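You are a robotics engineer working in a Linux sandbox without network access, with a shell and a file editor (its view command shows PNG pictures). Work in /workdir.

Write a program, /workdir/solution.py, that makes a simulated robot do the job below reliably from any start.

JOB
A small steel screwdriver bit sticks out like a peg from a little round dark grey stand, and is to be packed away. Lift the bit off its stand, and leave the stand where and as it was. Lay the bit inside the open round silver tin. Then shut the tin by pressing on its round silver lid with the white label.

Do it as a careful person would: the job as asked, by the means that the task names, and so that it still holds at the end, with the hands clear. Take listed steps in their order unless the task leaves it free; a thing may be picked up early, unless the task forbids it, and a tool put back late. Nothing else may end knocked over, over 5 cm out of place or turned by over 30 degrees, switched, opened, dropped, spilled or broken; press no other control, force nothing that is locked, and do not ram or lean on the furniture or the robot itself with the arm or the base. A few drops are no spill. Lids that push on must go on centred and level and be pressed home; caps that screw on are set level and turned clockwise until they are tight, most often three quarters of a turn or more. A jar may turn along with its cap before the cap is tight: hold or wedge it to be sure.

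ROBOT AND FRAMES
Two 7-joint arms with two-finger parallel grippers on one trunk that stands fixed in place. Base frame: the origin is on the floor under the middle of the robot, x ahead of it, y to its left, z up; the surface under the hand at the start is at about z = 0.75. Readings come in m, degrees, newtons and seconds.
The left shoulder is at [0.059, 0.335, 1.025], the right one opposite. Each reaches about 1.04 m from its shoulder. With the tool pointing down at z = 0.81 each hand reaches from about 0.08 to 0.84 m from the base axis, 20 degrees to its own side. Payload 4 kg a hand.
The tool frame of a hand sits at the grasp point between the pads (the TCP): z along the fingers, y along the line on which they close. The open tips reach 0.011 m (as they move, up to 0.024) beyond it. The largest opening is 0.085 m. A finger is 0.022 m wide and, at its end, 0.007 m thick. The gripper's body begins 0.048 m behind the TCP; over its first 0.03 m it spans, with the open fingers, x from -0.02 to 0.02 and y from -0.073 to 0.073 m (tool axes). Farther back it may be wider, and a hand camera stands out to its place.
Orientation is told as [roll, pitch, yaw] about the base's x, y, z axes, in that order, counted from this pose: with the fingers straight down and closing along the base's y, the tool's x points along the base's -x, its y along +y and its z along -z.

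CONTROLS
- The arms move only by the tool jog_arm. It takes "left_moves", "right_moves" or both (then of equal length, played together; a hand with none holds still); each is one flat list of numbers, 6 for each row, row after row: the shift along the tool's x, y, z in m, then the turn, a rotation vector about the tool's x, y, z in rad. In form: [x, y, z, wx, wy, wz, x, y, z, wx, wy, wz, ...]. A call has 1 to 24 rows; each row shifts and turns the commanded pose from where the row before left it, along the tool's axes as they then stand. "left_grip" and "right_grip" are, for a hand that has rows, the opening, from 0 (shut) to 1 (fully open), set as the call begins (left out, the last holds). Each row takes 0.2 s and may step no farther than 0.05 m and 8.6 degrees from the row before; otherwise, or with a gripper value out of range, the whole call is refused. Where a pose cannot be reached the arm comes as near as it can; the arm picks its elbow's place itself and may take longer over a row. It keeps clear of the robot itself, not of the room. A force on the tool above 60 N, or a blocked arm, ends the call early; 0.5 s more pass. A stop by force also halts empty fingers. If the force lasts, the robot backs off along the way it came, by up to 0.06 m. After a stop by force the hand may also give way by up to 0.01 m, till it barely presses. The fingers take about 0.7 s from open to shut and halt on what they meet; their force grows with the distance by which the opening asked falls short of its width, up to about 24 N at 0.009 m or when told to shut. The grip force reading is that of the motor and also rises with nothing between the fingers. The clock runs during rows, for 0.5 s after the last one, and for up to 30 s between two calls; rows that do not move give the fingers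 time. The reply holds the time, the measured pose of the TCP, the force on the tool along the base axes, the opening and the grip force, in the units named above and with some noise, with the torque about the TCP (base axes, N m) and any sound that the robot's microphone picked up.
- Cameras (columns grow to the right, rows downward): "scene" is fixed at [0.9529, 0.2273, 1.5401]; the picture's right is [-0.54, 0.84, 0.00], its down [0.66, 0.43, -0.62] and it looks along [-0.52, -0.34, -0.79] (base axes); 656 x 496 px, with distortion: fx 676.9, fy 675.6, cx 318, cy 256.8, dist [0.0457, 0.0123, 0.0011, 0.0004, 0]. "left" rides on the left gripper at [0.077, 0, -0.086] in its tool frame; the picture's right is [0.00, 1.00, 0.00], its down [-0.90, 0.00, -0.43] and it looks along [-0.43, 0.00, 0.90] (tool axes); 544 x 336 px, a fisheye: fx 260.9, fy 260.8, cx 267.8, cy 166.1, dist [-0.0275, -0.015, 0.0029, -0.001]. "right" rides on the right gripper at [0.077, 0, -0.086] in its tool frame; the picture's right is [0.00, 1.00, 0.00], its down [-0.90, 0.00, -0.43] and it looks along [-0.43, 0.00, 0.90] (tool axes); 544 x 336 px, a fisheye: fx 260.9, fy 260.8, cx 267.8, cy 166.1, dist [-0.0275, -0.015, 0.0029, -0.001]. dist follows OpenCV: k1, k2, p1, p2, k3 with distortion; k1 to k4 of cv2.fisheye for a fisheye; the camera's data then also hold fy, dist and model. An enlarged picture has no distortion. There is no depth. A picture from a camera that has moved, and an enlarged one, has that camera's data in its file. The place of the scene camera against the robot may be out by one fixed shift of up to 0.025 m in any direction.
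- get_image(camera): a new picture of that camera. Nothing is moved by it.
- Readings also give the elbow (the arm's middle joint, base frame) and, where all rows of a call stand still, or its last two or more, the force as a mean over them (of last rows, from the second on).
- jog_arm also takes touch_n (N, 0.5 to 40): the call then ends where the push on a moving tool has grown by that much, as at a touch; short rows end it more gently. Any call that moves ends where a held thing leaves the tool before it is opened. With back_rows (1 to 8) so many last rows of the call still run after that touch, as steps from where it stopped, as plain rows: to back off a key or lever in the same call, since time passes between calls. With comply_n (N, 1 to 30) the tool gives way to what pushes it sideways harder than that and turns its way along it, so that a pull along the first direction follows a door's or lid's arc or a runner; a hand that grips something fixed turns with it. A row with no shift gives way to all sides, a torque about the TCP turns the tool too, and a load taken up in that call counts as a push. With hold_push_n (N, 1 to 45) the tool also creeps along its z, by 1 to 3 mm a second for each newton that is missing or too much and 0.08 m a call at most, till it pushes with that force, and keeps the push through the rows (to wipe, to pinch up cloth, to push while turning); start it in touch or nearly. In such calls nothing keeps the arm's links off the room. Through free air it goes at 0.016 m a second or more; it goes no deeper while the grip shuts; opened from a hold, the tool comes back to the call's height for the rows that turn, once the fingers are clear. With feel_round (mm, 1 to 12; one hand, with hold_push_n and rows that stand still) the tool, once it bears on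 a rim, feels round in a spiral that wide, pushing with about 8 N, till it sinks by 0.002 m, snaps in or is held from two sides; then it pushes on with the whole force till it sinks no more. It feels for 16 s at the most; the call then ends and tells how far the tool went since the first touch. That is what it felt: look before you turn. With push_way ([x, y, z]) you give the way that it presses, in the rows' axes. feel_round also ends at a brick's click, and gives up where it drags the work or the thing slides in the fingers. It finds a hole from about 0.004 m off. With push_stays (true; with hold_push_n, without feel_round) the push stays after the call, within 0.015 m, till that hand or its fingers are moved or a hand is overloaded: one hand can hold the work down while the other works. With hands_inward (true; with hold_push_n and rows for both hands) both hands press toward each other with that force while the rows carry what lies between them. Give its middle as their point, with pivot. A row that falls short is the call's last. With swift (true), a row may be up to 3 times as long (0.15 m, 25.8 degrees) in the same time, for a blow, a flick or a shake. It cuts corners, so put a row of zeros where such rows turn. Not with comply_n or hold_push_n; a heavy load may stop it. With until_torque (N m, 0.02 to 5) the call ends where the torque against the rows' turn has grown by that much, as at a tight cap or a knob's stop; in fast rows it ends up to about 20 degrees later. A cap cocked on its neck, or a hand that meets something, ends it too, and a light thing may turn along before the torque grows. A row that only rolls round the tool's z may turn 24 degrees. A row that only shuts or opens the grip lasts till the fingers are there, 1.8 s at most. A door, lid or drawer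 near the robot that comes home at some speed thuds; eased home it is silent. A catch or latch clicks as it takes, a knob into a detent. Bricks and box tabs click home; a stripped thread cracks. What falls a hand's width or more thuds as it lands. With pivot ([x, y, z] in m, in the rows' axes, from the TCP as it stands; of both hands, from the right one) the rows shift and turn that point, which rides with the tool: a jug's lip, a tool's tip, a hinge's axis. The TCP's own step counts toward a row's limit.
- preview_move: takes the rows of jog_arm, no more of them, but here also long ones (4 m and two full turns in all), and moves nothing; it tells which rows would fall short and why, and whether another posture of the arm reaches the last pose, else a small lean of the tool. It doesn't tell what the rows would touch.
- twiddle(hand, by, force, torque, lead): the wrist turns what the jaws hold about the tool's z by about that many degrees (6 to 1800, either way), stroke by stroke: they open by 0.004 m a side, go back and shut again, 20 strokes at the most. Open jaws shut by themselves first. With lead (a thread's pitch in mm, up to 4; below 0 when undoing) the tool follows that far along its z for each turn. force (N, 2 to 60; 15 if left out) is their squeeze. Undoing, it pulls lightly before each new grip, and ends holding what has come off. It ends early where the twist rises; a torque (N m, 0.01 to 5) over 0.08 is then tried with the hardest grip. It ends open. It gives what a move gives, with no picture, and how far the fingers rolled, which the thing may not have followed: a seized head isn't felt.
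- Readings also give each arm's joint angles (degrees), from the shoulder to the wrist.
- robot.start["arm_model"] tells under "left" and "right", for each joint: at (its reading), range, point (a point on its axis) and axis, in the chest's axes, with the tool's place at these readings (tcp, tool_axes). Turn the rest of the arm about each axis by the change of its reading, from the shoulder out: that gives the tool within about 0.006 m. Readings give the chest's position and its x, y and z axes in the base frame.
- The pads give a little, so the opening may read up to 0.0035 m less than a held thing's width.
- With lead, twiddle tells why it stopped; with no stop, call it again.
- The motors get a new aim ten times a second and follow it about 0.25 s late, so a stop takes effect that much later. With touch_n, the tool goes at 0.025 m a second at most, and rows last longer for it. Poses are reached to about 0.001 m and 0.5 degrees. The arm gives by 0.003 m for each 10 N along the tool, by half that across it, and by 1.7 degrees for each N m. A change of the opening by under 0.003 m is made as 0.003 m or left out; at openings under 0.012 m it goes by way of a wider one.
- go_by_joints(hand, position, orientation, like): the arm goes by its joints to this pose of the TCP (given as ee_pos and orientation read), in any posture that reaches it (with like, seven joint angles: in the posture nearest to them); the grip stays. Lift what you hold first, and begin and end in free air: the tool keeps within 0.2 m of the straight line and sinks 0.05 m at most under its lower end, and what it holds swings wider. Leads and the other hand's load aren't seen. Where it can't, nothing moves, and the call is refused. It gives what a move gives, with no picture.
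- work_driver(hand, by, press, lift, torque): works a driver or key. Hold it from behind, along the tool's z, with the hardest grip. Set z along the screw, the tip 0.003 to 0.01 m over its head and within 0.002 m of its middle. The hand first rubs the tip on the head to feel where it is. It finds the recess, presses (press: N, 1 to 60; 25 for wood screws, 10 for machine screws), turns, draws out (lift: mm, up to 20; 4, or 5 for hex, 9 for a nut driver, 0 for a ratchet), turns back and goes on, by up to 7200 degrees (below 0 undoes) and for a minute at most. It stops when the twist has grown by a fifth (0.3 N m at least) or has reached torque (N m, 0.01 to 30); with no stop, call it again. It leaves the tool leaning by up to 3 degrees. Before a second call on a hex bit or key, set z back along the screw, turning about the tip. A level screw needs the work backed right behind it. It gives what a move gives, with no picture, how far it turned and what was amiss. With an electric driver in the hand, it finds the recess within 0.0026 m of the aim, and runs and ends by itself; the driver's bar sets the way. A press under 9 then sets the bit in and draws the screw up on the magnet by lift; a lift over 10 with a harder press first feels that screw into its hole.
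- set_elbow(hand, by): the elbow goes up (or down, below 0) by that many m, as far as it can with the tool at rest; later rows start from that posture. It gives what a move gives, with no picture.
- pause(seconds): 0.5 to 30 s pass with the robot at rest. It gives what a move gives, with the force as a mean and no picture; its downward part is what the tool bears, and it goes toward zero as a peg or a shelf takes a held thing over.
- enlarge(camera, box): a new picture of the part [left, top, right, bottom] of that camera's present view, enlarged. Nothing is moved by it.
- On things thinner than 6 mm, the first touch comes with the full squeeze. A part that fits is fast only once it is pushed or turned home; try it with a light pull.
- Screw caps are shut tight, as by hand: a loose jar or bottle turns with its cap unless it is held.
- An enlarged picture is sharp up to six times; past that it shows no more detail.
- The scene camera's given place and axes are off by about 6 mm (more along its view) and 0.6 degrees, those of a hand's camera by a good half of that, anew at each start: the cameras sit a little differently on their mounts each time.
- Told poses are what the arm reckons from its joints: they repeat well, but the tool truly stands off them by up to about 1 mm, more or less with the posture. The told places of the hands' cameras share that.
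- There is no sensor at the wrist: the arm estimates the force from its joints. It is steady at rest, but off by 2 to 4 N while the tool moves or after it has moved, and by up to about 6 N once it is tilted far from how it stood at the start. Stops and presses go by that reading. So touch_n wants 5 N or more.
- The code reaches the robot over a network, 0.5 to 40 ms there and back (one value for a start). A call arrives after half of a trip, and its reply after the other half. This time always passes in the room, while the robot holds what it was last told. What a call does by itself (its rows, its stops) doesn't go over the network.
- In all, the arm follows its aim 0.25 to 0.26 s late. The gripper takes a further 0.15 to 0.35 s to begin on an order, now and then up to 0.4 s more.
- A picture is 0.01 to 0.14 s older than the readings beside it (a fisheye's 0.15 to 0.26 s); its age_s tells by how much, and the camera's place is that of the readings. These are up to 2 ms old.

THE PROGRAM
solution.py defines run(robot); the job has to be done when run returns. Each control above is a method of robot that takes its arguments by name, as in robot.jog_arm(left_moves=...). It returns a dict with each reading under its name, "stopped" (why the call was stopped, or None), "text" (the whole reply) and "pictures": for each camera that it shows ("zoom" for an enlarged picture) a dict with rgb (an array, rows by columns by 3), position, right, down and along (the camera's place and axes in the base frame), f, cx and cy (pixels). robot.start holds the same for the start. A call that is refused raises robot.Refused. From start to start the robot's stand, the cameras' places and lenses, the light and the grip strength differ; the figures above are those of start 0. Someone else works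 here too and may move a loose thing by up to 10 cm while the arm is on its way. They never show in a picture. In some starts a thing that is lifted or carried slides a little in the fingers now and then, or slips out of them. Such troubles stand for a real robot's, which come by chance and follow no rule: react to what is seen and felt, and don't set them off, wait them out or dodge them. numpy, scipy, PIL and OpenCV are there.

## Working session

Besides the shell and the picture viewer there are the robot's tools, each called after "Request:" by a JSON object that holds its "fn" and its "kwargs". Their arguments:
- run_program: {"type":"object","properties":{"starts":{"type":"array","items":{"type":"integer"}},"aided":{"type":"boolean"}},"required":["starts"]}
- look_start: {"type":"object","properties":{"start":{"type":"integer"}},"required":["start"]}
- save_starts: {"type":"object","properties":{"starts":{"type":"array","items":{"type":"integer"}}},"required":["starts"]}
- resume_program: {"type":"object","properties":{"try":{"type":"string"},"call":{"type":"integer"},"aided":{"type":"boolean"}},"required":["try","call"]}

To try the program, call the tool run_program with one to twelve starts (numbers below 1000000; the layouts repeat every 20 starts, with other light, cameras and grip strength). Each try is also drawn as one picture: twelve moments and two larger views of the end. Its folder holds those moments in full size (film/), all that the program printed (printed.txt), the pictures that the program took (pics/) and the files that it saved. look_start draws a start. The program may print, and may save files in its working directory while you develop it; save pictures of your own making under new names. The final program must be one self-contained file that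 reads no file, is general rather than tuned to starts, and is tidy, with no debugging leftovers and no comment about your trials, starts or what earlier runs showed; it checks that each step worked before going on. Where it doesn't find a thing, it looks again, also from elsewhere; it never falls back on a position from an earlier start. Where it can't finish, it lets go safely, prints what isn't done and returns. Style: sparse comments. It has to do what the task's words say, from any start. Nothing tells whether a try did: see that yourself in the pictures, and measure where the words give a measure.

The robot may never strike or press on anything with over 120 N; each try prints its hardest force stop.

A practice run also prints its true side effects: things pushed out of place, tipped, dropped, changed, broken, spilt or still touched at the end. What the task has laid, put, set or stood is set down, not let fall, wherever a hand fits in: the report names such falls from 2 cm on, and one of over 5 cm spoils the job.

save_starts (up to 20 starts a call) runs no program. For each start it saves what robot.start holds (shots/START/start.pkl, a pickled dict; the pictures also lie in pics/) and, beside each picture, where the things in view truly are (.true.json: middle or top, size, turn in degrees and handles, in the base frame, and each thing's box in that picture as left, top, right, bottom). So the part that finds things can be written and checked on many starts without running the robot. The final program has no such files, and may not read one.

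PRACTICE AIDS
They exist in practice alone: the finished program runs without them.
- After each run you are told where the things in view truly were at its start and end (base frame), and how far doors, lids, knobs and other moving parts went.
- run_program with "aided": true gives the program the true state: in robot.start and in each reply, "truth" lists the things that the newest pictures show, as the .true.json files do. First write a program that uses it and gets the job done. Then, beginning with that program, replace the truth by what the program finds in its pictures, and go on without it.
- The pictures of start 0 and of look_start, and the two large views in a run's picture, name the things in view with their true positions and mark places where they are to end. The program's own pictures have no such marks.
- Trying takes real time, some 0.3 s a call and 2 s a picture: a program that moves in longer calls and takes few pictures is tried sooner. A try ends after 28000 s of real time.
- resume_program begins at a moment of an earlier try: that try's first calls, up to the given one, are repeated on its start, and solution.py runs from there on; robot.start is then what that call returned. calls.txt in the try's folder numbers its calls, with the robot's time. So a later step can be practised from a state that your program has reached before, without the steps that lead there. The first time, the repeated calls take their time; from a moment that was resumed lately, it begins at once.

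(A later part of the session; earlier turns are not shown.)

```bash
cd /workdir; awk '/> pick_lid/{n++} n>=3' runs/019_start2/say.txt | cut -c1-200 | head -52; echo; awk '/> pick_lid/{n++} n>=1' runs/019_start3/say.txt | grep -v '^< measure' | cut -c1-190 | head -70
```

```text
> pick_lid . Fit([0.6306 0.0707 0.7741] lean [-0.5  0.5] share 1.00)
  #151 jog l 134.3 [0.5766, 0.0957, 0.8928] [-0.1, 9.8, 154.9] F [-0.6, -0.4, 1.5] gap 0.0853 q [-11, 63, -81, 84, 70, 78, -46] 
  #155 jog l 136.8 [0.6304, 0.071, 0.8594] [0.1, 24.9, 130.0] F [-0.6, 0.1, 1.9] gap 0.0853 q [-18, 72, -85, 88, 81, 62, -21] 
  #157 jog l 138.0 [0.6304, 0.0698, 0.8145] [0.1, 25.0, 130.1] F [-2.5, 0.2, 2.8] gap 0.0853 q [-18, 76, -82, 90, 86, 59, -24] 
< measure . left lid [0.6306 0.0707 0.7741] = Fit([0.6309 0.0704 0.7741] lean [0. 0.] share 1.00) 0.0s pic 34
  #161 jog l 141.2 [0.63, 0.0706, 0.7886] [0.2, 24.9, 130.1] F [-1.8, -0.4, 1.2] gap 0.0853 q [-18, 78, -80, 91, 88, 57, -25] 
  #162 jog l 142.4 [0.63, 0.0706, 0.7889] [0.1, 25.0, 130.1] F [-1.7, -0.4, 1.7] gap 0.0687 q [-18, 78, -80, 91, 88, 57, -25] 
  #164 jog l 143.6 [0.6307, 0.0705, 0.8048] [0.1, 24.9, 130.1] F [-1.5, 0.2, 2.0] gap 0.0687 q [-18, 77, -82, 90, 87, 58, -24] 
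< pick_lid . Fit([0.6306 0.0707 0.7741] lean [-0.5  0.5] share 1.00) = True 0.1s pic 34
> set_lid . [0.0002 0.0021 0.    ]
  #166 jog l 144.9 [0.582, 0.1286, 0.805] [0.1, 25.0, 130.1] F [0.3, -0.4, 0.9] gap 0.0687 q [-28, 75, -82, 104, 89, 57, -28] 
  #168 jog l 147.9 [0.5814, 0.1279, 0.8048] [0.2, 25.0, 130.1] F [-0.2, -0.6, 0.0] gap 0.0853 q [-28, 75, -82, 104, 89, 57, -29] 
  #170 jog l 148.9 [0.5817, 0.1277, 0.8307] [0.1, 25.0, 130.1] F [-1.1, 0.2, 1.6] gap 0.0853 q [-28, 73, -84, 103, 85, 58, -27] 
  #172 jog l 150.3 [0.6014, 0.0847, 0.8346] [-0.1, 24.9, 155.3] F [-0.7, 1.1, 1.9] gap 0.0853 q [-15, 68, -78, 100, 92, 62, -64] 
< measure . left lid [0.6306 0.0707 0.7741] = Fit([0.6308 0.0698 0.7669] lean [0. 0.] share 0.97) 0.0s pic 35
  #176 jog l 152.9 [0.5762, 0.0943, 0.8178] [0.3, 49.8, 155.2] F [-0.4, -0.4, 2.0] gap 0.0853 q [-20, 78, -74, 127, 143, 70, -100] 
< measure . left lid [0.6308 0.0698 0.7669] = Fit([0.633  0.069  0.7671] lean [0. 0.] share 0.94) 0.0s pic 36
< examine_lid . = Fit([0.6301 0.0701 0.768 ] lean [-7.5  2.5] share 0.97) 0.1s pic 36
< lid_rise . Fit([0.6301 0.0701 0.768 ] lean [-7.5  2.5] share 0.97) = None 0.0s pic 36
> pick_lid . Fit([0.6301 0.0701 0.768 ] lean [-7.5  2.5] share 0.97)
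  #180 jog l 156.0 [0.5757, 0.0951, 0.8932] [0.1, 10.0, 154.9] F [-1.2, -1.2, 1.7] gap 0.0853 q [-12, 66, -86, 85, 73, 82, -47] 
  #184 jog l 158.5 [0.6276, 0.0697, 0.8529] [-4.2, 31.7, 133.2] F [-2.4, -0.3, 3.1] gap 0.0853 q [-20, 74, -86, 99, 98, 59, -40] 
  #186 jog l 159.7 [0.628, 0.0702, 0.8081] [-4.2, 31.8, 133.2] F [-1.7, 0.6, 0.6] gap 0.0853 q [-20, 78, -82, 101, 104, 57, -43] 
< measure . left lid [0.6301 0.0701 0.768 ] = Fit([0.6305 0.0706 0.7675] lean [0. 0.] share 0.95) 0.0s pic 38
  #190 jog l 162.8 [0.6289, 0.0714, 0.7832] [-4.2, 31.7, 133.3] F [-2.2, 0.6, 2.7] gap 0.0853 q [-20, 80, -80, 101, 107, 56, -44] 
  #191 jog l 164.8 [0.6289, 0.0714, 0.783] [-4.2, 31.7, 133.3] F [-2.4, 0.8, 2.7] gap 0.064 q [-20, 80, -80, 101, 107, 56, -44] 
  #193 jog l 166.5 [0.6283, 0.0707, 0.8101] [-4.2, 31.7, 133.3] F [-0.8, 1.9, 1.9] gap 0.064 q [-20, 78, -82, 100, 103, 57, -42] 
< pick_lid . Fit([0.6301 0.0701 0.768 ] lean [-7.5  2.5] share 0.97) = True 0.1s pic 38
> set_lid . [-0.0027  0.0008  0.    ]
  #195 jog l 168.0 [0.5815, 0.1278, 0.805] [0.0, 25.0, 129.9] F [-1.1, 1.2, 1.2] gap 0.064 q [-28, 77, -84, 104, 90, 59, -29] 
< measure . left tin [0.6305 0.0705 0.7717] = None 0.0s pic 39
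> search . left tin
< round_candidates . tin [0.6305 0.0705 0.7717] 0.16 = [[0.5745 0.1385 0.772 ], [0.6585 0.1125 0.772 ], [0.6585 0.1525 0.772 ], [0.6065 0.2265 0.772 ]] 0.0s pic 40
< measure . left tin [0.5745 0.1385 0.772 ] = None 0.0s pic 41
< measure . left tin [0.6585 0.1125 0.772 ] = None 0.0s pic 42
< measure . left tin [0.6585 0.1525 0.772 ] = None 0.0s pic 43
< measure . left tin [0.6065 0.2265 0.772 ] = None 0.0s pic 44
  #204 jog l 170.4 [0.5365, 0.1488, 0.845] [0.0, 25.0, 129.9] F [-1.5, 2.1, 0.9] gap 0.064 q [-33, 72, -89, 112, 87, 61, -32] 
< round_candidates . tin [0.6305 0.0705 0.7717] 0.16 = [[0.5945 0.1305 0.772 ], [0.6565 0.1125 0.772 ], [0.6565 0.1525 0.772 ], [0.5165 0.1745 0.772 ]] 0.0s pic 45
< measure . left tin [0.5945 0.1305 0.772 ] = Fit([0.5935 0.1304 0.772 ] lean [0. 0.] share 0.62) 0.0s pic 46
< has_label Fit([0.5935 0.1304 0.772 ] lean [0. 0.] share 0.62) = True 0.0s pic 46
< measure . left tin [0.6565 0.1125 0.772 ] = None 0.0s pic 47
< measure . left tin [0.6565 0.1525 0.772 ] = None 0.0s pic 48
< measure . left tin [0.5165 0.1745 0.772 ] = None 0.0s pic 49
< round_candidates . tin [0.65 0.   0.75] 0.5 = [[0.572 0.128 0.772], [0.458 0.19  0.772], [0.442 0.284 0.772], [0.64  0.11  0.772]] 0.1s pic 50
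< measure . scene tin [0.572 0.128 0.772] = None 0.0s pic 51
< measure . scene tin [0.458 0.19  0.772] = None 0.0s pic 52
< measure . scene tin [0.442 0.284 0.772] = None 0.0s pic 53
< measure . scene tin [0.64  0.11  0.772] = None 0.0s pic 54
  #217 jog l 173.8 [0.5366, 0.1482, 0.9317] [0.0, 25.0, 129.9] F [-1.7, 1.7, 2.3] gap 0.064 q [-34, 65, -98, 106, 75, 67, -26] 
  #219 jog l 175.7 [0.47, 0.2089, 0.9599] [-0.1, 24.9, 162.9] F [-2.1, -1.1, 0.6] gap 0.064 q [-42, 49, -100, 121, 73, 66, -68] 
< round_candidates . tin [0.5  0.2  0.75] 0.25 = [[0.594 0.132 0.772], [0.658 0.118 0.772], [0.658 0.156 0.772], [0.436 0.34  0.772]] 0.0s pic 55

> pick_lid . Fit([0.5376 0.1303 0.7578] lean [-0.6  1. ] share 0.93)
  #64 jog l 60.5 [0.4828, 0.1533, 0.8926] [-0.1, 9.9, 156.9] F [-2.5, -0.9, -1.7] gap 0.0852 q [-18, 40, -63, 107, 49, 53, -44] 
  #68 jog l 63.2 [0.538, 0.1298, 0.8416] [0.0, 24.9, 126.9] F [-1.6, -1.9, -1.1] gap 0.0852 q [-26, 53, -65, 110, 68, 34, -20] 
  #70 jog l 64.3 [0.5373, 0.1295, 0.7967] [0.0, 24.9, 127.0] F [-0.4, -2.2, 0.4] gap 0.0852 q [-22, 55, -58, 112, 77, 28, -28] 
  #74 jog l 67.5 [0.5382, 0.1301, 0.7713] [-0.1, 24.9, 127.0] F [-0.9, -1.7, -1.2] gap 0.0852 q [-20, 57, -53, 112, 83, 25, -33] 
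  #75 jog l 69.3 [0.5384, 0.1298, 0.7757] [-0.5, 25.1, 126.8] F [-2.5, 0.5, 5.7] gap 0.0652 q [-20, 56, -54, 113, 83, 25, -33] 
  #77 jog l 71.1 [0.5385, 0.1298, 0.8047] [-0.3, 25.0, 126.9] F [0.0, -0.3, -2.9] gap 0.0644 q [-23, 54, -58, 112, 75, 29, -26] 
< pick_lid . Fit([0.5376 0.1303 0.7578] lean [-0.6  1. ] share 0.93) = True 0.1s pic 20
> set_lid . [0.0001 0.0014 0.    ]
  #79 jog l 72.2 [0.5374, 0.0819, 0.8044] [-0.3, 25.0, 123.7] F [-0.4, 0.0, -1.7] gap 0.0644 q [-17, 56, -59, 108, 75, 31, -27] 
  #83 jog l 75.6 [0.5782, 0.0203, 0.8053] [-0.3, 25.0, 123.7] F [-1.0, -1.0, -1.5] gap 0.0644 q [-8, 61, -60, 96, 71, 37, -23] 
  #87 jog l 78.0 [0.5773, 0.0247, 0.8006] [-0.3, 25.0, 123.7] F [-0.6, -1.9, -1.3] gap 0.0644 q [-9, 61, -59, 97, 72, 36, -23] 
  #89 jog l 79.5 [0.5761, 0.0245, 0.7997] [-0.3, 25.0, 123.7] F [-0.7, -1.3, -1.4] gap 0.0644 q [-9, 61, -59, 97, 72, 36, -23] 
  #91 jog l 80.3 [0.5764, 0.0246, 0.7998] [-0.3, 25.0, 123.7] F [-0.8, -1.3, -1.3] gap 0.0644 q [-9, 61, -59, 97, 72, 36, -23] 
  #93 jog l 81.0 [0.5768, 0.0232, 0.7996] [-0.3, 25.0, 123.7] F [-1.3, -1.0, -1.7] gap 0.0644 q [-9, 61, -59, 97, 72, 36, -23] 
  #95 jog l 81.8 [0.5772, 0.0244, 0.7997] [-0.3, 25.0, 123.7] F [-1.3, -1.1, -1.8] gap 0.0644 q [-9, 61, -59, 97, 72, 36, -23] 
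  #97 jog l 82.9 [0.5764, 0.0239, 0.7967] [-0.3, 25.0, 123.7] F [-1.2, -0.2, -0.9] gap 0.0572 q [-8, 61, -59, 97, 72, 36, -24] stopped in row 4 (left hand): the held thing left the tool; the
  #98 jog l 84.8 [0.5764, 0.0238, 0.7967] [-0.3, 25.0, 123.7] F [-1.1, -0.3, -1.4] gap 0.0852 q [-8, 61, -59, 97, 72, 36, -24] 
  #100 jog l 85.8 [0.5765, 0.0244, 0.8307] [-0.3, 25.0, 123.7] F [0.3, -1.5, -2.2] gap 0.0852 q [-10, 59, -62, 96, 67, 39, -20] 
  #102 jog l 87.2 [0.5512, 0.0376, 0.8504] [0.2, 25.1, 149.1] F [-1.0, -1.5, -1.8] gap 0.0852 q [-1, 46, -51, 104, 73, 35, -60] 
  #106 jog l 90.4 [0.5289, 0.049, 0.8261] [0.4, 49.9, 148.9] F [1.0, -2.1, -1.5] gap 0.0852 q [-7, 60, -56, 132, 149, 58, -124] 
< examine_lid . = Fit([0.5782 0.0193 0.7748] lean [-0.8  1.1] share 1.00) 0.1s pic 24
< lid_rise . Fit([0.5782 0.0193 0.7748] lean [-0.8  1.1] share 1.00) = 0.0032345363986999247 0.0s pic 24
> pick_lid . Fit([0.5782 0.0193 0.7748] lean [-0.8  1.1] share 1.00)
  #110 jog l 94.3 [0.5277, 0.0502, 0.8926] [0.4, 9.9, 148.9] F [-0.2, -1.4, -1.3] gap 0.0852 q [0, 46, -54, 90, 45, 57, -35] 
  #114 jog l 96.8 [0.5787, 0.0191, 0.8592] [0.0, 24.9, 123.6] F [-0.1, -1.4, -1.7] gap 0.0852 q [-8, 54, -59, 93, 57, 39, -13] 
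  #116 jog l 98.0 [0.5781, 0.0188, 0.8134] [0.1, 24.8, 123.7] F [0.3, 0.0, 0.0] gap 0.0852 q [-6, 57, -55, 95, 62, 34, -17] 
  #120 jog l 101.0 [0.5789, 0.0188, 0.7889] [0.1, 24.9, 123.7] F [0.2, -1.4, -0.8] gap 0.0852 q [-5, 58, -51, 96, 65, 30, -19] 
  #121 jog l 102.9 [0.5796, 0.0187, 0.7909] [-0.2, 25.0, 123.5] F [-0.3, -1.7, 2.1] gap 0.0672 q [-5, 58, -51, 96, 65, 30, -19] 
  #123 jog l 104.0 [0.5791, 0.0195, 0.8049] [-0.1, 25.0, 123.6] F [1.1, -1.1, -2.4] gap 0.0672 q [-6, 57, -53, 96, 63, 32, -18] 
< pick_lid . Fit([0.5782 0.0193 0.7748] lean [-0.8  1.1] share 1.00) = True 0.1s pic 26
> set_lid . [-0.0003  0.0019  0.    ]
  #125 jog l 105.4 [0.5364, 0.0821, 0.8044] [0.0, 25.0, 123.6] F [0.1, -1.8, -0.7] gap 0.0672 q [-14, 52, -52, 109, 67, 25, -21] 
  #129 jog l 108.0 [0.5794, 0.0202, 0.8041] [-0.1, 24.9, 123.6] F [-0.9, -1.1, -1.0] gap 0.0672 q [-6, 57, -52, 96, 62, 32, -17] 
  #133 jog l 110.5 [0.5768, 0.0196, 0.7998] [0.0, 25.0, 123.6] F [0.5, -1.8, 0.2] gap 0.0672 q [-5, 57, -52, 96, 63, 31, -18] 
  #135 jog l 111.2 [0.5775, 0.0213, 0.8001] [-0.1, 25.0, 123.6] F [0.2, -2.2, -0.5] gap 0.0672 q [-6, 57, -52, 96, 63, 31, -18] 
  #137 jog l 112.0 [0.577, 0.0197, 0.7999] [-0.1, 25.0, 123.6] F [0.6, -1.4, -0.4] gap 0.0672 q [-5, 57, -52, 96, 63, 31, -18] 
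  #139 jog l 112.7 [0.5786, 0.0209, 0.8] [-0.1, 25.0, 123.6] F [0.2, -1.8, -0.5] gap 0.0672 q [-6, 57, -52, 96, 63, 31, -18] 
  #141 jog l 113.5 [0.5774, 0.0204, 0.7997] [-0.1, 24.9, 123.6] F [0.7, -1.9, -0.1] gap 0.0672 q [-6, 58, -53, 96, 64, 31, -19] 
  #143 jog l 114.9 [0.5775, 0.0201, 0.7962] [-0.1, 25.1, 123.6] F [0.4, -1.3, 2.7] gap 0.0564 q [-6, 58, -52, 96, 64, 31, -19] stopped in row 6 (left hand): the held thing left the tool; the
  #144 jog l 116.8 [0.5776, 0.0201, 0.7963] [-0.1, 25.1, 123.6] F [0.3, -1.5, 0.2] gap 0.0852 q [-6, 58, -52, 96, 64, 31, -19] 
  #146 jog l 117.8 [0.5771, 0.0203, 0.8306] [-0.1, 25.0, 123.6] F [-0.1, -1.1, -2.4] gap 0.0852 q [-7, 55, -56, 95, 60, 35, -16] 
  #148 jog l 119.1 [0.5516, 0.037, 0.8501] [0.2, 25.1, 148.9] F [0.5, -2.2, -1.7] gap 0.0852 q [4, 42, -41, 104, 64, 29, -54] 
  #152 jog l 120.9 [0.548, 0.0308, 0.8346] [0.1, 25.0, 148.0] F [-0.9, -1.1, -0.2] gap 0.0852 q [6, 43, -38, 105, 67, 27, -57] 
  #156 jog l 125.0 [0.5249, 0.0439, 0.8258] [0.1, 49.9, 148.1] F [0.5, -2.7, -2.6] gap 0.0852 q [0, 53, -44, 132, 155, 52, -136] 
< examine_lid . = Fit([0.575  0.0131 0.7748] lean [-0.7  0.9] share 1.00) 0.1s pic 31
< lid_rise . Fit([0.575  0.0131 0.7748] lean [-0.7  0.9] share 1.00) = 0.0030900031496248134 0.0s pic 31
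> pick_lid . Fit([0.575  0.0131 0.7748] lean [-0.7  0.9] share 1.00)
  #160 jog l 129.5 [0.5245, 0.0445, 0.892] [0.2, 10.0, 147.9] F [-0.7, -1.0, -0.8] gap 0.0852 q [3, 43, -49, 90, 41, 55, -31] 
  #164 jog l 132.1 [0.5754, 0.0133, 0.8589] [0.0, 25.0, 123.1] F [-0.6, -1.5, -1.7] gap 0.0852 q [-6, 51, -54, 94, 51, 35, -9] 
  #166 jog l 133.2 [0.575, 0.0127, 0.8139] [0.0, 25.0, 123.2] F [0.7, -0.9, -0.9] gap 0.0852 q [-3, 54, -48, 96, 55, 29, -12] 
  #170 jog l 136.2 [0.5756, 0.013, 0.7881] [0.0, 25.0, 123.2] F [1.5, -0.2, -0.1] gap 0.0852 q [-1, 56, -45, 96, 57, 26, -14] 
  #171 jog l 138.2 [0.5762, 0.0127, 0.7923] [-0.2, 25.0, 123.0] F [0.7, -0.5, 3.1] gap 0.0656 q [-2, 55, -46, 96, 57, 26, -14] 
  #173 jog l 139.2 [0.5755, 0.0135, 0.8023] [0.2, 24.7, 123.2] F [0.8, -1.7, -2.8] gap 0.0584 q [-2, 55, -47, 96, 55, 28, -13] stopped in row 3 (left hand): the held thing left the tool; the
  #174 jog l 140.9 [0.5757, 0.0135, 0.8024] [0.2, 24.7, 123.3] F [0.9, -1.9, -2.4] gap 0.0704 q [-2, 55, -47, 96, 55, 28, -13] 
  #176 jog l 141.8 [0.5753, 0.0139, 0.8301] [0.1, 24.7, 123.3] F [1.7, -1.1, -2.6] gap 0.0704 q [-4, 53, -50, 95, 52, 32, -10] 
  #178 jog l 143.2 [0.5073, 0.0558, 0.9498] [-0.1, 24.8, 123.2] F [1.0, -1.4, -3.0] gap 0.0704 q [-18, 38, -66, 103, 41, 40, -6] 
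  #179 go_ l 145.9 [0.45, 0.3307, 1.0] [-0.1, 10.1, -180.0] F [-0.6, -3.1, -0.9] gap 0.0704 q [-18, 8, -20, 108, 4, 54, -4] 
  #180 jog r 147.3 [0.4502, -0.3298, 1.0002] [-0.1, 10.1, -180.0] F [-0.8, 0.5, 1.5] gap 0.0852 q [-16, 8, -18, 108, 3, 54, -3] 
  #181 go_ r 148.0 [0.4502, -0.3298, 1.0001] [-0.1, 10.1, -180.0] F [-0.9, 0.5, 1.5] gap 0.0852 q [-16, 8, -18, 108, 3, 54, -3] 
```

View /workdir/runs/019_start2/film.png

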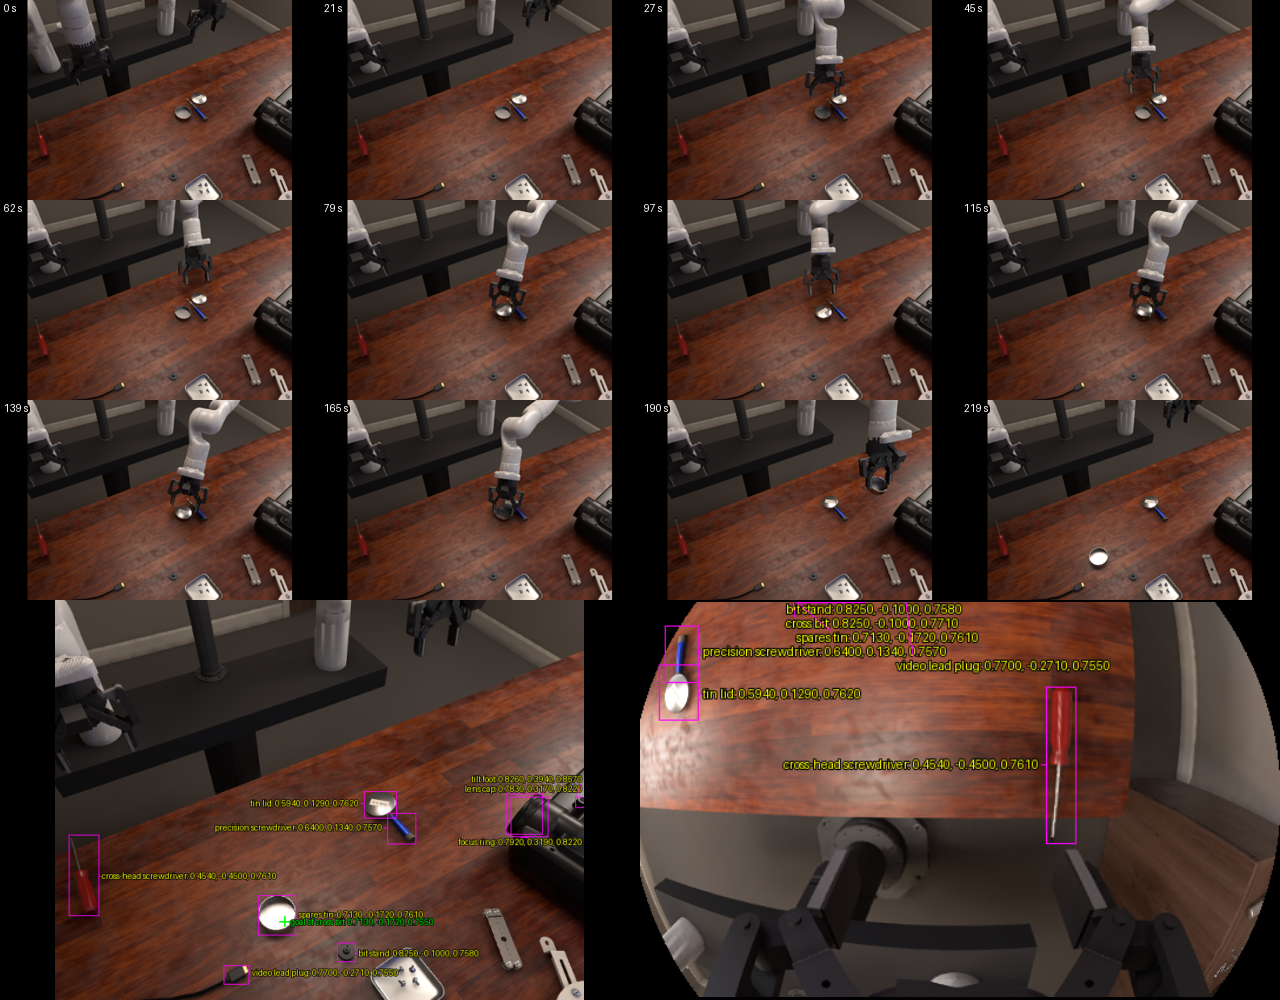

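```bash
cd /workdir && cat dev/make.sh && sed -n 1,480p dev/core.py
```

```text
#!/bin/sh
cd /workdir; cat dev/core.py "$@" > solution.py; python -c "import ast;ast.parse(open('solution.py').read())"; python -m pyflakes solution.py 2>/dev/null; wc -l solution.py
"""Lift the bit off its stand, lay it in the tin and press the lid home."""
from collections import namedtuple
from itertools import product

import cv2
import numpy as np
from numpy.linalg import norm
from scipy import ndimage
from scipy.optimize import least_squares
from scipy.spatial.transform import Rotation

MM = 0.001
UP = np.array([0.0, 0.0, 1.0])
TABLE = 0.75
WORKSPACE = np.array([0.65, 0.0, TABLE])

POINTING_DOWN = np.diag([-1.0, 1.0, -1.0])
LENS = np.array([0.077, 0.0, -0.086])
SIGHT = np.array([-0.43, 0.0, 0.903])
WIDEST = 85 * MM
HALF_FINGER = 11 * MM
HAND_LENGTH = 0.3095
WRIST_REACH = 0.3, 0.715
LOWEST_VIEWPOINT = TABLE + 0.062
EASY_POSTURE = [0, 30, -25, 90, 10, 55, 0]

# heights: where the top edge may be over the table; wall: how much of the side shows as outline.
Round = namedtuple('Round', 'name radius heights wall least_share')
TIN = Round('tin', 32.2 * MM, (22 * MM,), 0, 0.6)
LID = Round('lid', 33.15 * MM, (7 * MM, 17 * MM, 27 * MM), 0, 0.45)
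STAND = Round('stand', 14 * MM, (7 * MM,), 6 * MM, 0.62)
TIN_DEPTH = TIN.heights[0]
LID_DEPTH = LID.heights[0]
BIT_LENGTH = 26 * MM
BIT_RADIUS = 2.3 * MM
BIT_FOOT_ON_STAND = 8 * MM

Fit = namedtuple('Fit', 'centre lean share view rays')
Bit = namedtuple('Bit', 'score centre axis')


class Unfinished(Exception):
    """The job cannot go on."""


class Blocked(Unfinished):
    """A move is out of reach or met something."""


class Dropped(Unfinished):
    """The fingers lost what they held."""


# Geometry

def heading(azimuth):
    return np.array([np.cos(np.radians(azimuth)), np.sin(np.radians(azimuth)), 0.0])


def bearing(way):
    return np.degrees(np.arctan2(way[1], way[0]))


def pose(azimuth, tilt, roll=180):
    """Tool axes with the fingers tilted towards the azimuth; at roll 180 the camera is on top."""
    return Rotation.from_euler('ZYZ', [azimuth, -tilt, roll], degrees=True).as_matrix() @ POINTING_DOWN


def tilted(lean):
    return Rotation.from_rotvec([-lean[1], lean[0], 0]).as_matrix()


def finger_reach(gap):
    """How far the finger ends stand beyond the TCP at this opening."""
    return np.sqrt(0.0571 ** 2 - (gap / 2 - 0.005) ** 2) - 0.0325


def by_corner(point, axes, gap):
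    """The TCP that puts the lower corner of the tilted finger ends on the point."""
    return point - axes @ [-HALF_FINGER * np.sign(axes[2, 0]), 0, finger_reach(gap)]


def at_height(point, z):
    return np.array([point[0], point[1], z])


def apart(a, b):
    return norm((a - b)[..., :2], axis=-1)


def grid(centre, half, step):
    t = np.arange(-half, half + step / 2, step)
    return centre + np.stack(np.broadcast_arrays(t[:, None], t[None], 0), -1)


def spokes(count):
    return np.array([heading(360 * i / count) for i in range(count)])


def footprint(centre, azimuth, along, across):
    """Points of two mirrored strips on either side of the azimuth."""
    x, y, side = np.meshgrid(np.linspace(*along, 24), np.linspace(*across, 12), [-1, 1])
    points = np.outer(x, heading(azimuth)) + np.outer(y * side, heading(azimuth + 90))
    return centre + points.reshape(24, 24, 3)


# Pictures

class View:
    """A picture with its camera; the mount corrects the camera's told place and axes."""

    def __init__(self, picture, mount):
        self.picture = picture
        self.rgb = picture['rgb'].astype(np.float32)
        soft = cv2.GaussianBlur(self.rgb, (0, 0), 0.7)
        self.red = (soft[..., 0] - soft[..., 2]) / (soft[..., 0] + soft[..., 2] + 8)
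        self.remount(mount)

    def remount(self, mount):
        told = np.column_stack([self.picture[key] for key in ('right', 'down', 'along')])
        self.origin = np.array(self.picture['position']) + told @ mount[:3]
        self.axes = told @ Rotation.from_rotvec(mount[3:]).as_matrix()

    def project(self, points):
        lens = self.picture
        k = lens.get('dist')
        x, y, z = np.moveaxis((points - self.origin) @ self.axes, -1, 0)
        if lens.get('model') == 'fisheye':
            r = np.hypot(x, y) + 1e-12
            t = np.arctan2(r, z)
            s = t * (1 + k[0] * t ** 2 + k[1] * t ** 4 + k[2] * t ** 6 + k[3] * t ** 8) / r
            x, y = x * s, y * s
        else:
            x, y = x / np.maximum(z, MM), y / np.maximum(z, MM)
            if k is not None:
                r = np.minimum(x * x + y * y, 1)
                s = 1 + k[0] * r + k[1] * r ** 2 + k[4] * r ** 3
                x, y = (x * s + 2 * k[2] * x * y + k[3] * (r + 2 * x * x),
                        y * s + 2 * k[3] * x * y + k[2] * (r + 2 * y * y))
        return np.stack([lens['f'] * x + lens['cx'], lens.get('fy', lens['f']) * y + lens['cy']], -1)

    def sample(self, image, points):
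        pixels = self.project(points).astype(np.float32)
        return cv2.remap(image, pixels[..., 0], pixels[..., 1], cv2.INTER_LINEAR, borderValue=[np.nan] * 4)

    def on_level(self, points, z):
        """Where the lines of sight through the points cross this height."""
        way = points - self.origin
        return self.origin + way * (z - self.origin[2]) / way[..., 2:]

    def greyness(self, points):
        """0 on the reddish wood and outside the picture, 1 on the things that lie on it."""
        return np.nan_to_num(np.clip((0.24 - self.sample(self.red, points)) / 0.16, 0, 1))


def ring_scores(view, thing, centre, half, step):
    """For each place, how much of the thing's outline has grey inside and wood outside."""
    gap = max(2.5 * MM, 1.5 * step)
    pad = int((thing.radius + gap) / step) + 2
    points = grid(centre, half + pad * step, step)
    red = view.sample(view.red, points)
    size = len(red) - 2 * pad

    def shifted(offset):
        i, j = pad + np.rint(offset[:2] / step).astype(int)
        return red[i:i + size, j:j + size]

    rises = [shifted(way * (thing.radius + gap)) - shifted(way * (thing.radius - gap)) for way in spokes(40)]
    score = np.clip(np.nan_to_num(rises) / 0.15, 0, 1).mean(0)
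    return points[pad:-pad, pad:-pad], ndimage.gaussian_filter(score, 1.0)


def round_candidates(view, thing, centre, half):
    found = []
    for height in thing.heights:
        points, score = ring_scores(view, thing, at_height(centre, TABLE + height), half, 2 * MM)
        peaks = (score == ndimage.maximum_filter(score, int(thing.radius / MM))) & (score > 0.3)
        found += zip(score[peaks], points[peaks])
    chosen = []
    for _, point in sorted(found, key=lambda pair: -pair[0]):
        if all(apart(point, other) > thing.radius / 2 for other in chosen):
            chosen.append(point)
    return chosen[:12 if thing is STAND else 4]


def edge_rays(view, thing, centre, lean, window):
    """Lines of sight, in camera axes, to the grey-to-wood edge near the expected outline."""
    out = spokes(240) @ tilted(lean).T
    facing = out @ (view.origin - centre) > thing.radius
    base = centre - np.outer(facing * thing.wall, UP)
    step = 0.1 * MM
    radii = thing.radius + np.arange(-window - MM, window + MM, step)
    red = view.sample(view.red, base[:, None] + out[:, None] * radii[:, None])
    rise = np.nan_to_num(ndimage.gaussian_filter1d(red, 2.0, axis=1, order=1))[:, 10:-10]
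    rise = ndimage.gaussian_filter1d(rise, 0.7, axis=0, mode='wrap')
    best = rise[:, 1:-1].argmax(1) + 1
    before, peak, after = (rise[np.arange(len(out)), best + i] for i in (-1, 0, 1))
    good = (peak > 0.008) & (peak >= before) & (peak >= after)
    radius = radii[10 + best] + step / 2 * (before - after) / np.minimum(before - 2 * peak + after, -1e-9)
    return ((base + out * radius[:, None])[good] - view.origin) @ view.axes


def misfit(view, rays, thing, centre, lean=(0, 0)):
    """By how many millimetres each line of sight misses the thing's outline."""
    normal = tilted(lean)[:, 2]
    ways = rays @ view.axes.T
    misses = []
    for drop in np.linspace(0, thing.wall, 4 if thing.wall else 1):
        middle = centre - drop * normal
        hits = view.origin + ways * ((middle - view.origin) @ normal / (ways @ normal))[:, None]
        misses.append(norm(hits - middle, axis=1) - thing.radius)
    return np.min(misses, 0) / MM


def solve_round(sights, thing, centre, lean, scale):
    """Centre, lean and misses of the outline through (view, rays) pairs; a lean of None stays level."""
    def unpack(v):
        return v[:3] * MM, np.zeros(2) if lean is None else v[3:] / 30

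    def cost(v):
        return np.concatenate([misfit(view, rays, thing, *unpack(v)) for view, rays in sights])

    start = centre / MM if lean is None else np.r_[centre / MM, np.multiply(lean, 30)]
    result = least_squares(cost, start, loss='cauchy', f_scale=scale, max_nfev=60)
    return *unpack(result.x), abs(result.fun)


def fit_round(view, thing, guess, reach, lean=None):
    points, score = ring_scores(view, thing, guess, reach, MM)
    centre = points.reshape(-1, 3)[score.argmax()]
    now = np.zeros(2) if lean is None else lean
    for window, scale in ((4 * MM, 0.6), (2 * MM, 0.25), (MM, 0.12)):
        rays = edge_rays(view, thing, centre, now, window)
        if len(rays) < 40:
            return None
        centre, now, misses = solve_round([(view, rays)], thing, centre, None if lean is None else now, scale)
    return Fit(centre, now, np.sum(misses < 0.35) / 240, view, rays[misses < 0.35])


def best_fit(view, thing, guess, reach):
    """The best outline near the guess; only the lid can lean or lie on other things."""
    def plausible(fit):
        return (fit is not None and fit.share > thing.least_share
                and abs(fit.centre[2] - guess[2]) < 0.02 + 0.05 * norm(guess - view.origin))

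    fits = [fit_round(view, thing, guess, reach)]
    if thing is LID and not (plausible(fits[0]) and fits[0].share > 0.85):
        fits += [fit_round(view, thing, view.on_level(guess, TABLE + height), reach, 0.2 * way[:2])
                 for height, way in product(thing.heights, spokes(4))]
    return max(filter(plausible, fits), key=lambda fit: fit.share, default=None)


def join_fits(fits, thing):
    """Centre and lean from several views, which settle the mirror ambiguity of a single one."""
    sights = [(fit.view, fit.rays) for fit in fits]
    results = [solve_round(sights, thing, fits[0].centre, lean, 0.3) for lean in [(0, 0), *0.3 * spokes(4)[:, :2]]]
    centre, lean, misses = min(results, key=lambda result: result[2].mean())
    return fits[0]._replace(centre=centre, lean=lean) if np.median(misses) < 0.6 else None


def solve_mount(fits):
    """The hand camera's mount, the middle of the tin's rim and the misfit, from views of the tin."""
    def cost(v):
        mount = np.r_[v[:3] * MM, np.radians(v[3:6])]
        tin = TIN._replace(radius=TIN.radius + v[9] * MM)
        misses = []
        for fit in fits:
            fit.view.remount(mount)
            misses.append(misfit(fit.view, fit.rays, tin, v[6:9] * MM) * np.sqrt(3 / len(fit.rays)) / 0.15)
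        height = np.arcsinh((v[8] * MM - TABLE - TIN_DEPTH) / (0.7 * MM))
        return np.concatenate(misses + [v[:3] / 4, v[3:6] / 0.4, [v[9] / 0.2, height]])

    result = least_squares(cost, np.r_[np.zeros(6), at_height(fits[0].centre, TABLE + TIN_DEPTH) / MM, 0])
    v = result.x
    error = 0.15 * MM * norm(result.fun[:-8]) / np.sqrt(3 * len(fits))
    return np.r_[v[:3] * MM, np.radians(v[3:6])], v[6:9] * MM, error


def has_label(fit):
    """Whether the round face bears fine dark print."""
    rgb = np.nan_to_num(fit.view.sample(fit.view.rgb, grid(fit.centre, 20 * MM, 0.25 * MM)))
    grey = cv2.GaussianBlur(np.log(rgb.mean(2) + 10), (0, 0), 0.7)
    return (cv2.morphologyEx(grey, cv2.MORPH_BLACKHAT, np.ones((5, 5))) > 0.1).mean() > 0.03


def oddness(view, point):
    """How far each pixel stands out from the colour around it, from 0 to 1."""
    pixel = norm(point - view.origin) / view.picture['f']
    ground = cv2.medianBlur(view.picture['rgb'], int(10 * MM / pixel) | 1).astype(np.float32)
    change = cv2.GaussianBlur(np.log(view.rgb + 10), (0, 0), max(0.3 * MM / pixel, 0.7)) - np.log(ground + 10)
    plain = change.reshape(-1, 3)[::7]
    for _ in range(3):
        weight = np.linalg.inv(np.cov(plain.T) + 1e-5 * np.eye(3) + 4e-4)
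        plain = plain[np.sum(plain @ weight * plain, -1) < 12]
    return np.clip((np.sqrt(np.sum(change @ weight * change, -1)) - 4) / 6, 0, 1).astype(np.float32)


def small_things(view, centre, half, rounds):
    """Places of free-lying things no longer than the bit, the nearest first."""
    points = grid(centre, half, MM)
    known = np.zeros(points.shape[:2], bool)
    for (thing, place), part in product(rounds.items(), (0, 0.5, 1)):
        known |= apart(view.on_level(points, centre[2] + part * (place[2] - centre[2])), place) < thing.radius + 3 * MM
    odd = np.nan_to_num(view.sample(oddness(view, centre), points)) > 0.5
    solid = ndimage.binary_opening(view.greyness(points) > 0.8, np.ones((7, 7)))
    labels, count = ndimage.label(ndimage.binary_dilation((ndimage.binary_opening(odd, np.ones((2, 2))) | solid) & ~known))
    blobs = [points[labels == label] for label in range(1, count + 1)]
    places = [blob.mean(0) for blob in blobs if len(blob) > 18 and apart(blob, blob.mean(0)).max() < 20 * MM]
    return sorted(places, key=lambda place: apart(place, centre))


def fit_bit(views, centre, reach, within=np.inf):
    """The best lying and the best upright bit near the centre."""
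    step = 0.5 * MM
    maps = [oddness(view, centre) for view in views]
    points = grid(centre, reach + 16 * MM, step)
    kernel = grid(np.zeros(3), 16 * MM, step)

    def level(height):
        seen = [np.nan_to_num(view.sample(odd, points + height * UP)) for view, odd in zip(views, maps)]
        return np.mean(seen, 0) * (apart(points, centre) < within)

    def best(image, inside, around, axis):
        score = cv2.filter2D(image, -1, (inside / inside.sum() - around / around.sum()).astype(np.float32))
        score[apart(points, centre) > reach] = -1
        return Bit(score.max(), points.reshape(-1, 3)[score.argmax()], axis)

    flat = level(2 * MM)
    lying = []
    for axis in spokes(72)[:36]:
        along, across = abs(kernel @ axis), abs(kernel @ np.cross(UP, axis))
        lying.append(best(flat, (along < 12.5 * MM) & (across < 1.8 * MM),
                          (along < 15 * MM) & (abs(across - 5 * MM) < MM), axis))
    tall = np.mean([level(height) for height in np.arange(2, 25, 2) * MM], 0)
    radius = norm(kernel, axis=2)
    return max(lying, key=lambda bit: bit.score), best(tall, radius < 1.6 * MM, abs(radius - 6 * MM) < MM, UP)


class Camera:
    def __init__(self, robot, name):
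        self.robot, self.name = robot, name
        self.mount = np.zeros(6)
        self.first = self.wide()

    def prepare(self):
        pass

    def as_at_first(self, point):
        return point

    def wide(self):
        self.prepare()
        return View(self.robot.get_image(camera=self.name)['pictures'][self.name], self.mount)

    def zoom(self, point, radius):
        self.prepare()
        point = self.as_at_first(point)
        size = np.array(self.first.rgb.shape[1::-1])
        half = np.clip(self.first.picture['f'] * radius / norm(point - self.first.origin), size[0] / 12, size[1] / 2 - 2)
        middle = np.clip(self.first.project(point), half, size - half)
        box = [int(edge) for edge in np.r_[middle - half, middle + half]]
        return View(self.robot.enlarge(camera=self.name, box=box)['pictures']['zoom'], self.mount)


# Arms

class Arm(Camera):
    """An arm with the camera that rides on its hand."""

    def __init__(self, robot, name):
        self.name = name
        self.side = 1 if name == 'left' else -1
        self.shoulder = np.array([0.059, 0.335 * self.side, 1.025])
        self.table = TABLE
        self.least_gap = 0.0
        self.note(robot.start)
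        self.goal = self.home = self.position, self.axes
        super().__init__(robot, name)

    def note(self, reply):
        self.position = np.array(reply[self.name + '_ee_pos'])
        self.axes = Rotation.from_euler('xyz', reply[self.name + '_orientation'], degrees=True).as_matrix() @ POINTING_DOWN
        self.force = np.array(reply[self.name + '_force'])
        self.gap = reply[self.name + '_finger_gap']
        self.snapped = getattr(self, 'snapped', False) or 'snap' in reply['text']
        self.at_rest = False
        if self.gap < self.least_gap:
            self.least_gap = 0.0
            raise Dropped(f'the {self.name} hand lost what it held')

    def prepare(self):
        if not self.at_rest:
            self.note(self.robot.pause(seconds=0.5))
            self.at_rest = True

    def as_at_first(self, point):
        return self.home[0] + self.home[1] @ self.axes.T @ (point - self.position)

    def behind_fingers(self, points):
        ways = (points - self.position) @ self.axes - LENS
        crossing = LENS + ways * (HALF_FINGER - LENS[0]) / np.minimum(ways[..., :1], -1e-6)
        across, along = abs(crossing[..., 1]), crossing[..., 2]
        return (along < 0.02) & (across < 0.085) & ((across > 0.03) | (along < -0.02))

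    def radial(self, point):
        return bearing(point - self.shoulder)

    def reaches(self, position, axes):
        return WRIST_REACH[0] < norm(position - HAND_LENGTH * axes[:, 2] - self.shoulder) < WRIST_REACH[1]

    def jog(self, rows, opening=None, **options):
        options[self.name + '_moves'] = [float(value) for value in np.ravel(rows)]
        if opening is not None:
            options[self.name + '_grip'] = opening / WIDEST
        reply = self.robot.jog_arm(**options)
        try:
            self.note(reply)
        finally:
            if reply['stopped']:
                self.goal = self.position, self.axes
        return reply['stopped']

    def move(self, position, axes=None, opening=None, step=0.04):
        """Go in a straight line, turning evenly on the way."""
        axes = self.goal[1] if axes is None else axes
        for _ in range(10):
            start, turned = self.goal
            turn = Rotation.from_matrix(turned.T @ axes).as_rotvec()
            count = int(np.ceil(max(norm(position - start) / step, norm(turn) / np.radians(8), 1)))
            frames = [turned @ Rotation.from_rotvec(turn * i / count).as_matrix() for i in range(min(count, 24) + 1)]
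            rows = [np.r_[frame.T @ (position - start), turn] / count for frame in frames[:-1]]
            preview = self.robot.preview_move(**{self.name + '_moves': [float(value) for value in np.ravel(rows)]})
            if 'every row is in reach' not in preview['text']:
                raise Blocked(f'the {self.name} arm cannot reach {np.round(position, 3)}')
            self.goal = start + (position - start) * len(rows) / count, frames[-1]
            stopped = self.jog(rows, opening)
            if stopped and 'left the tool' not in stopped:
                raise Blocked(f'the {self.name} arm was stopped: {stopped}')
            if not stopped and len(rows) == count:
                return
        raise Blocked(f'the {self.name} arm keeps being stopped')

    def shift(self, way, **options):
        self.move(self.goal[0] + way, **options)

    def rub(self, radius):
        """Go once round a small level circle and back to its middle."""
        path = np.vstack([np.zeros(3), radius * spokes(12), radius * spokes(12)[:2], np.zeros(3)])
        self.jog(np.pad(np.diff(path, axis=0) @ self.goal[1], ((0, 0), (0, 3))))

    def grip(self, opening):
        self.least_gap = 0.0
        self.jog(np.zeros((4, 6)), opening)

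    def grasp(self, opening, thinnest, thickest):
        """Close the fingers and tell whether something of that width is between them."""
        self.least_gap = 0.0
        self.jog(np.zeros(6), opening)
        held = thinnest < self.gap < thickest
        self.least_gap = thinnest if held else 0.0
        return held

    def rise(self, z):
        if self.goal[0][2] < z:
            self.move(at_height(self.goal[0], z), step=0.02)

    def park(self):
        place, axes = np.array([0.45, 0.33 * self.side, 1.0]), pose(0, 10)
        self.rise(TABLE + 0.08)
        if self.goal[0][2] < 0.95:
            self.move(at_height(self.goal[0] - 0.08 * heading(self.radial(self.goal[0])), 0.95))
        angles = Rotation.from_matrix(axes @ POINTING_DOWN).as_euler('xyz', degrees=True)
        reply = self.robot.go_by_joints(hand=self.name, position=place.tolist(), orientation=angles.tolist(),
                                        like=EASY_POSTURE)
        self.goal = place, axes
        self.note(reply)
        if reply['stopped']:
            self.goal = self.position, self.axes

    def travel(self, position, axes, opening=None):
```

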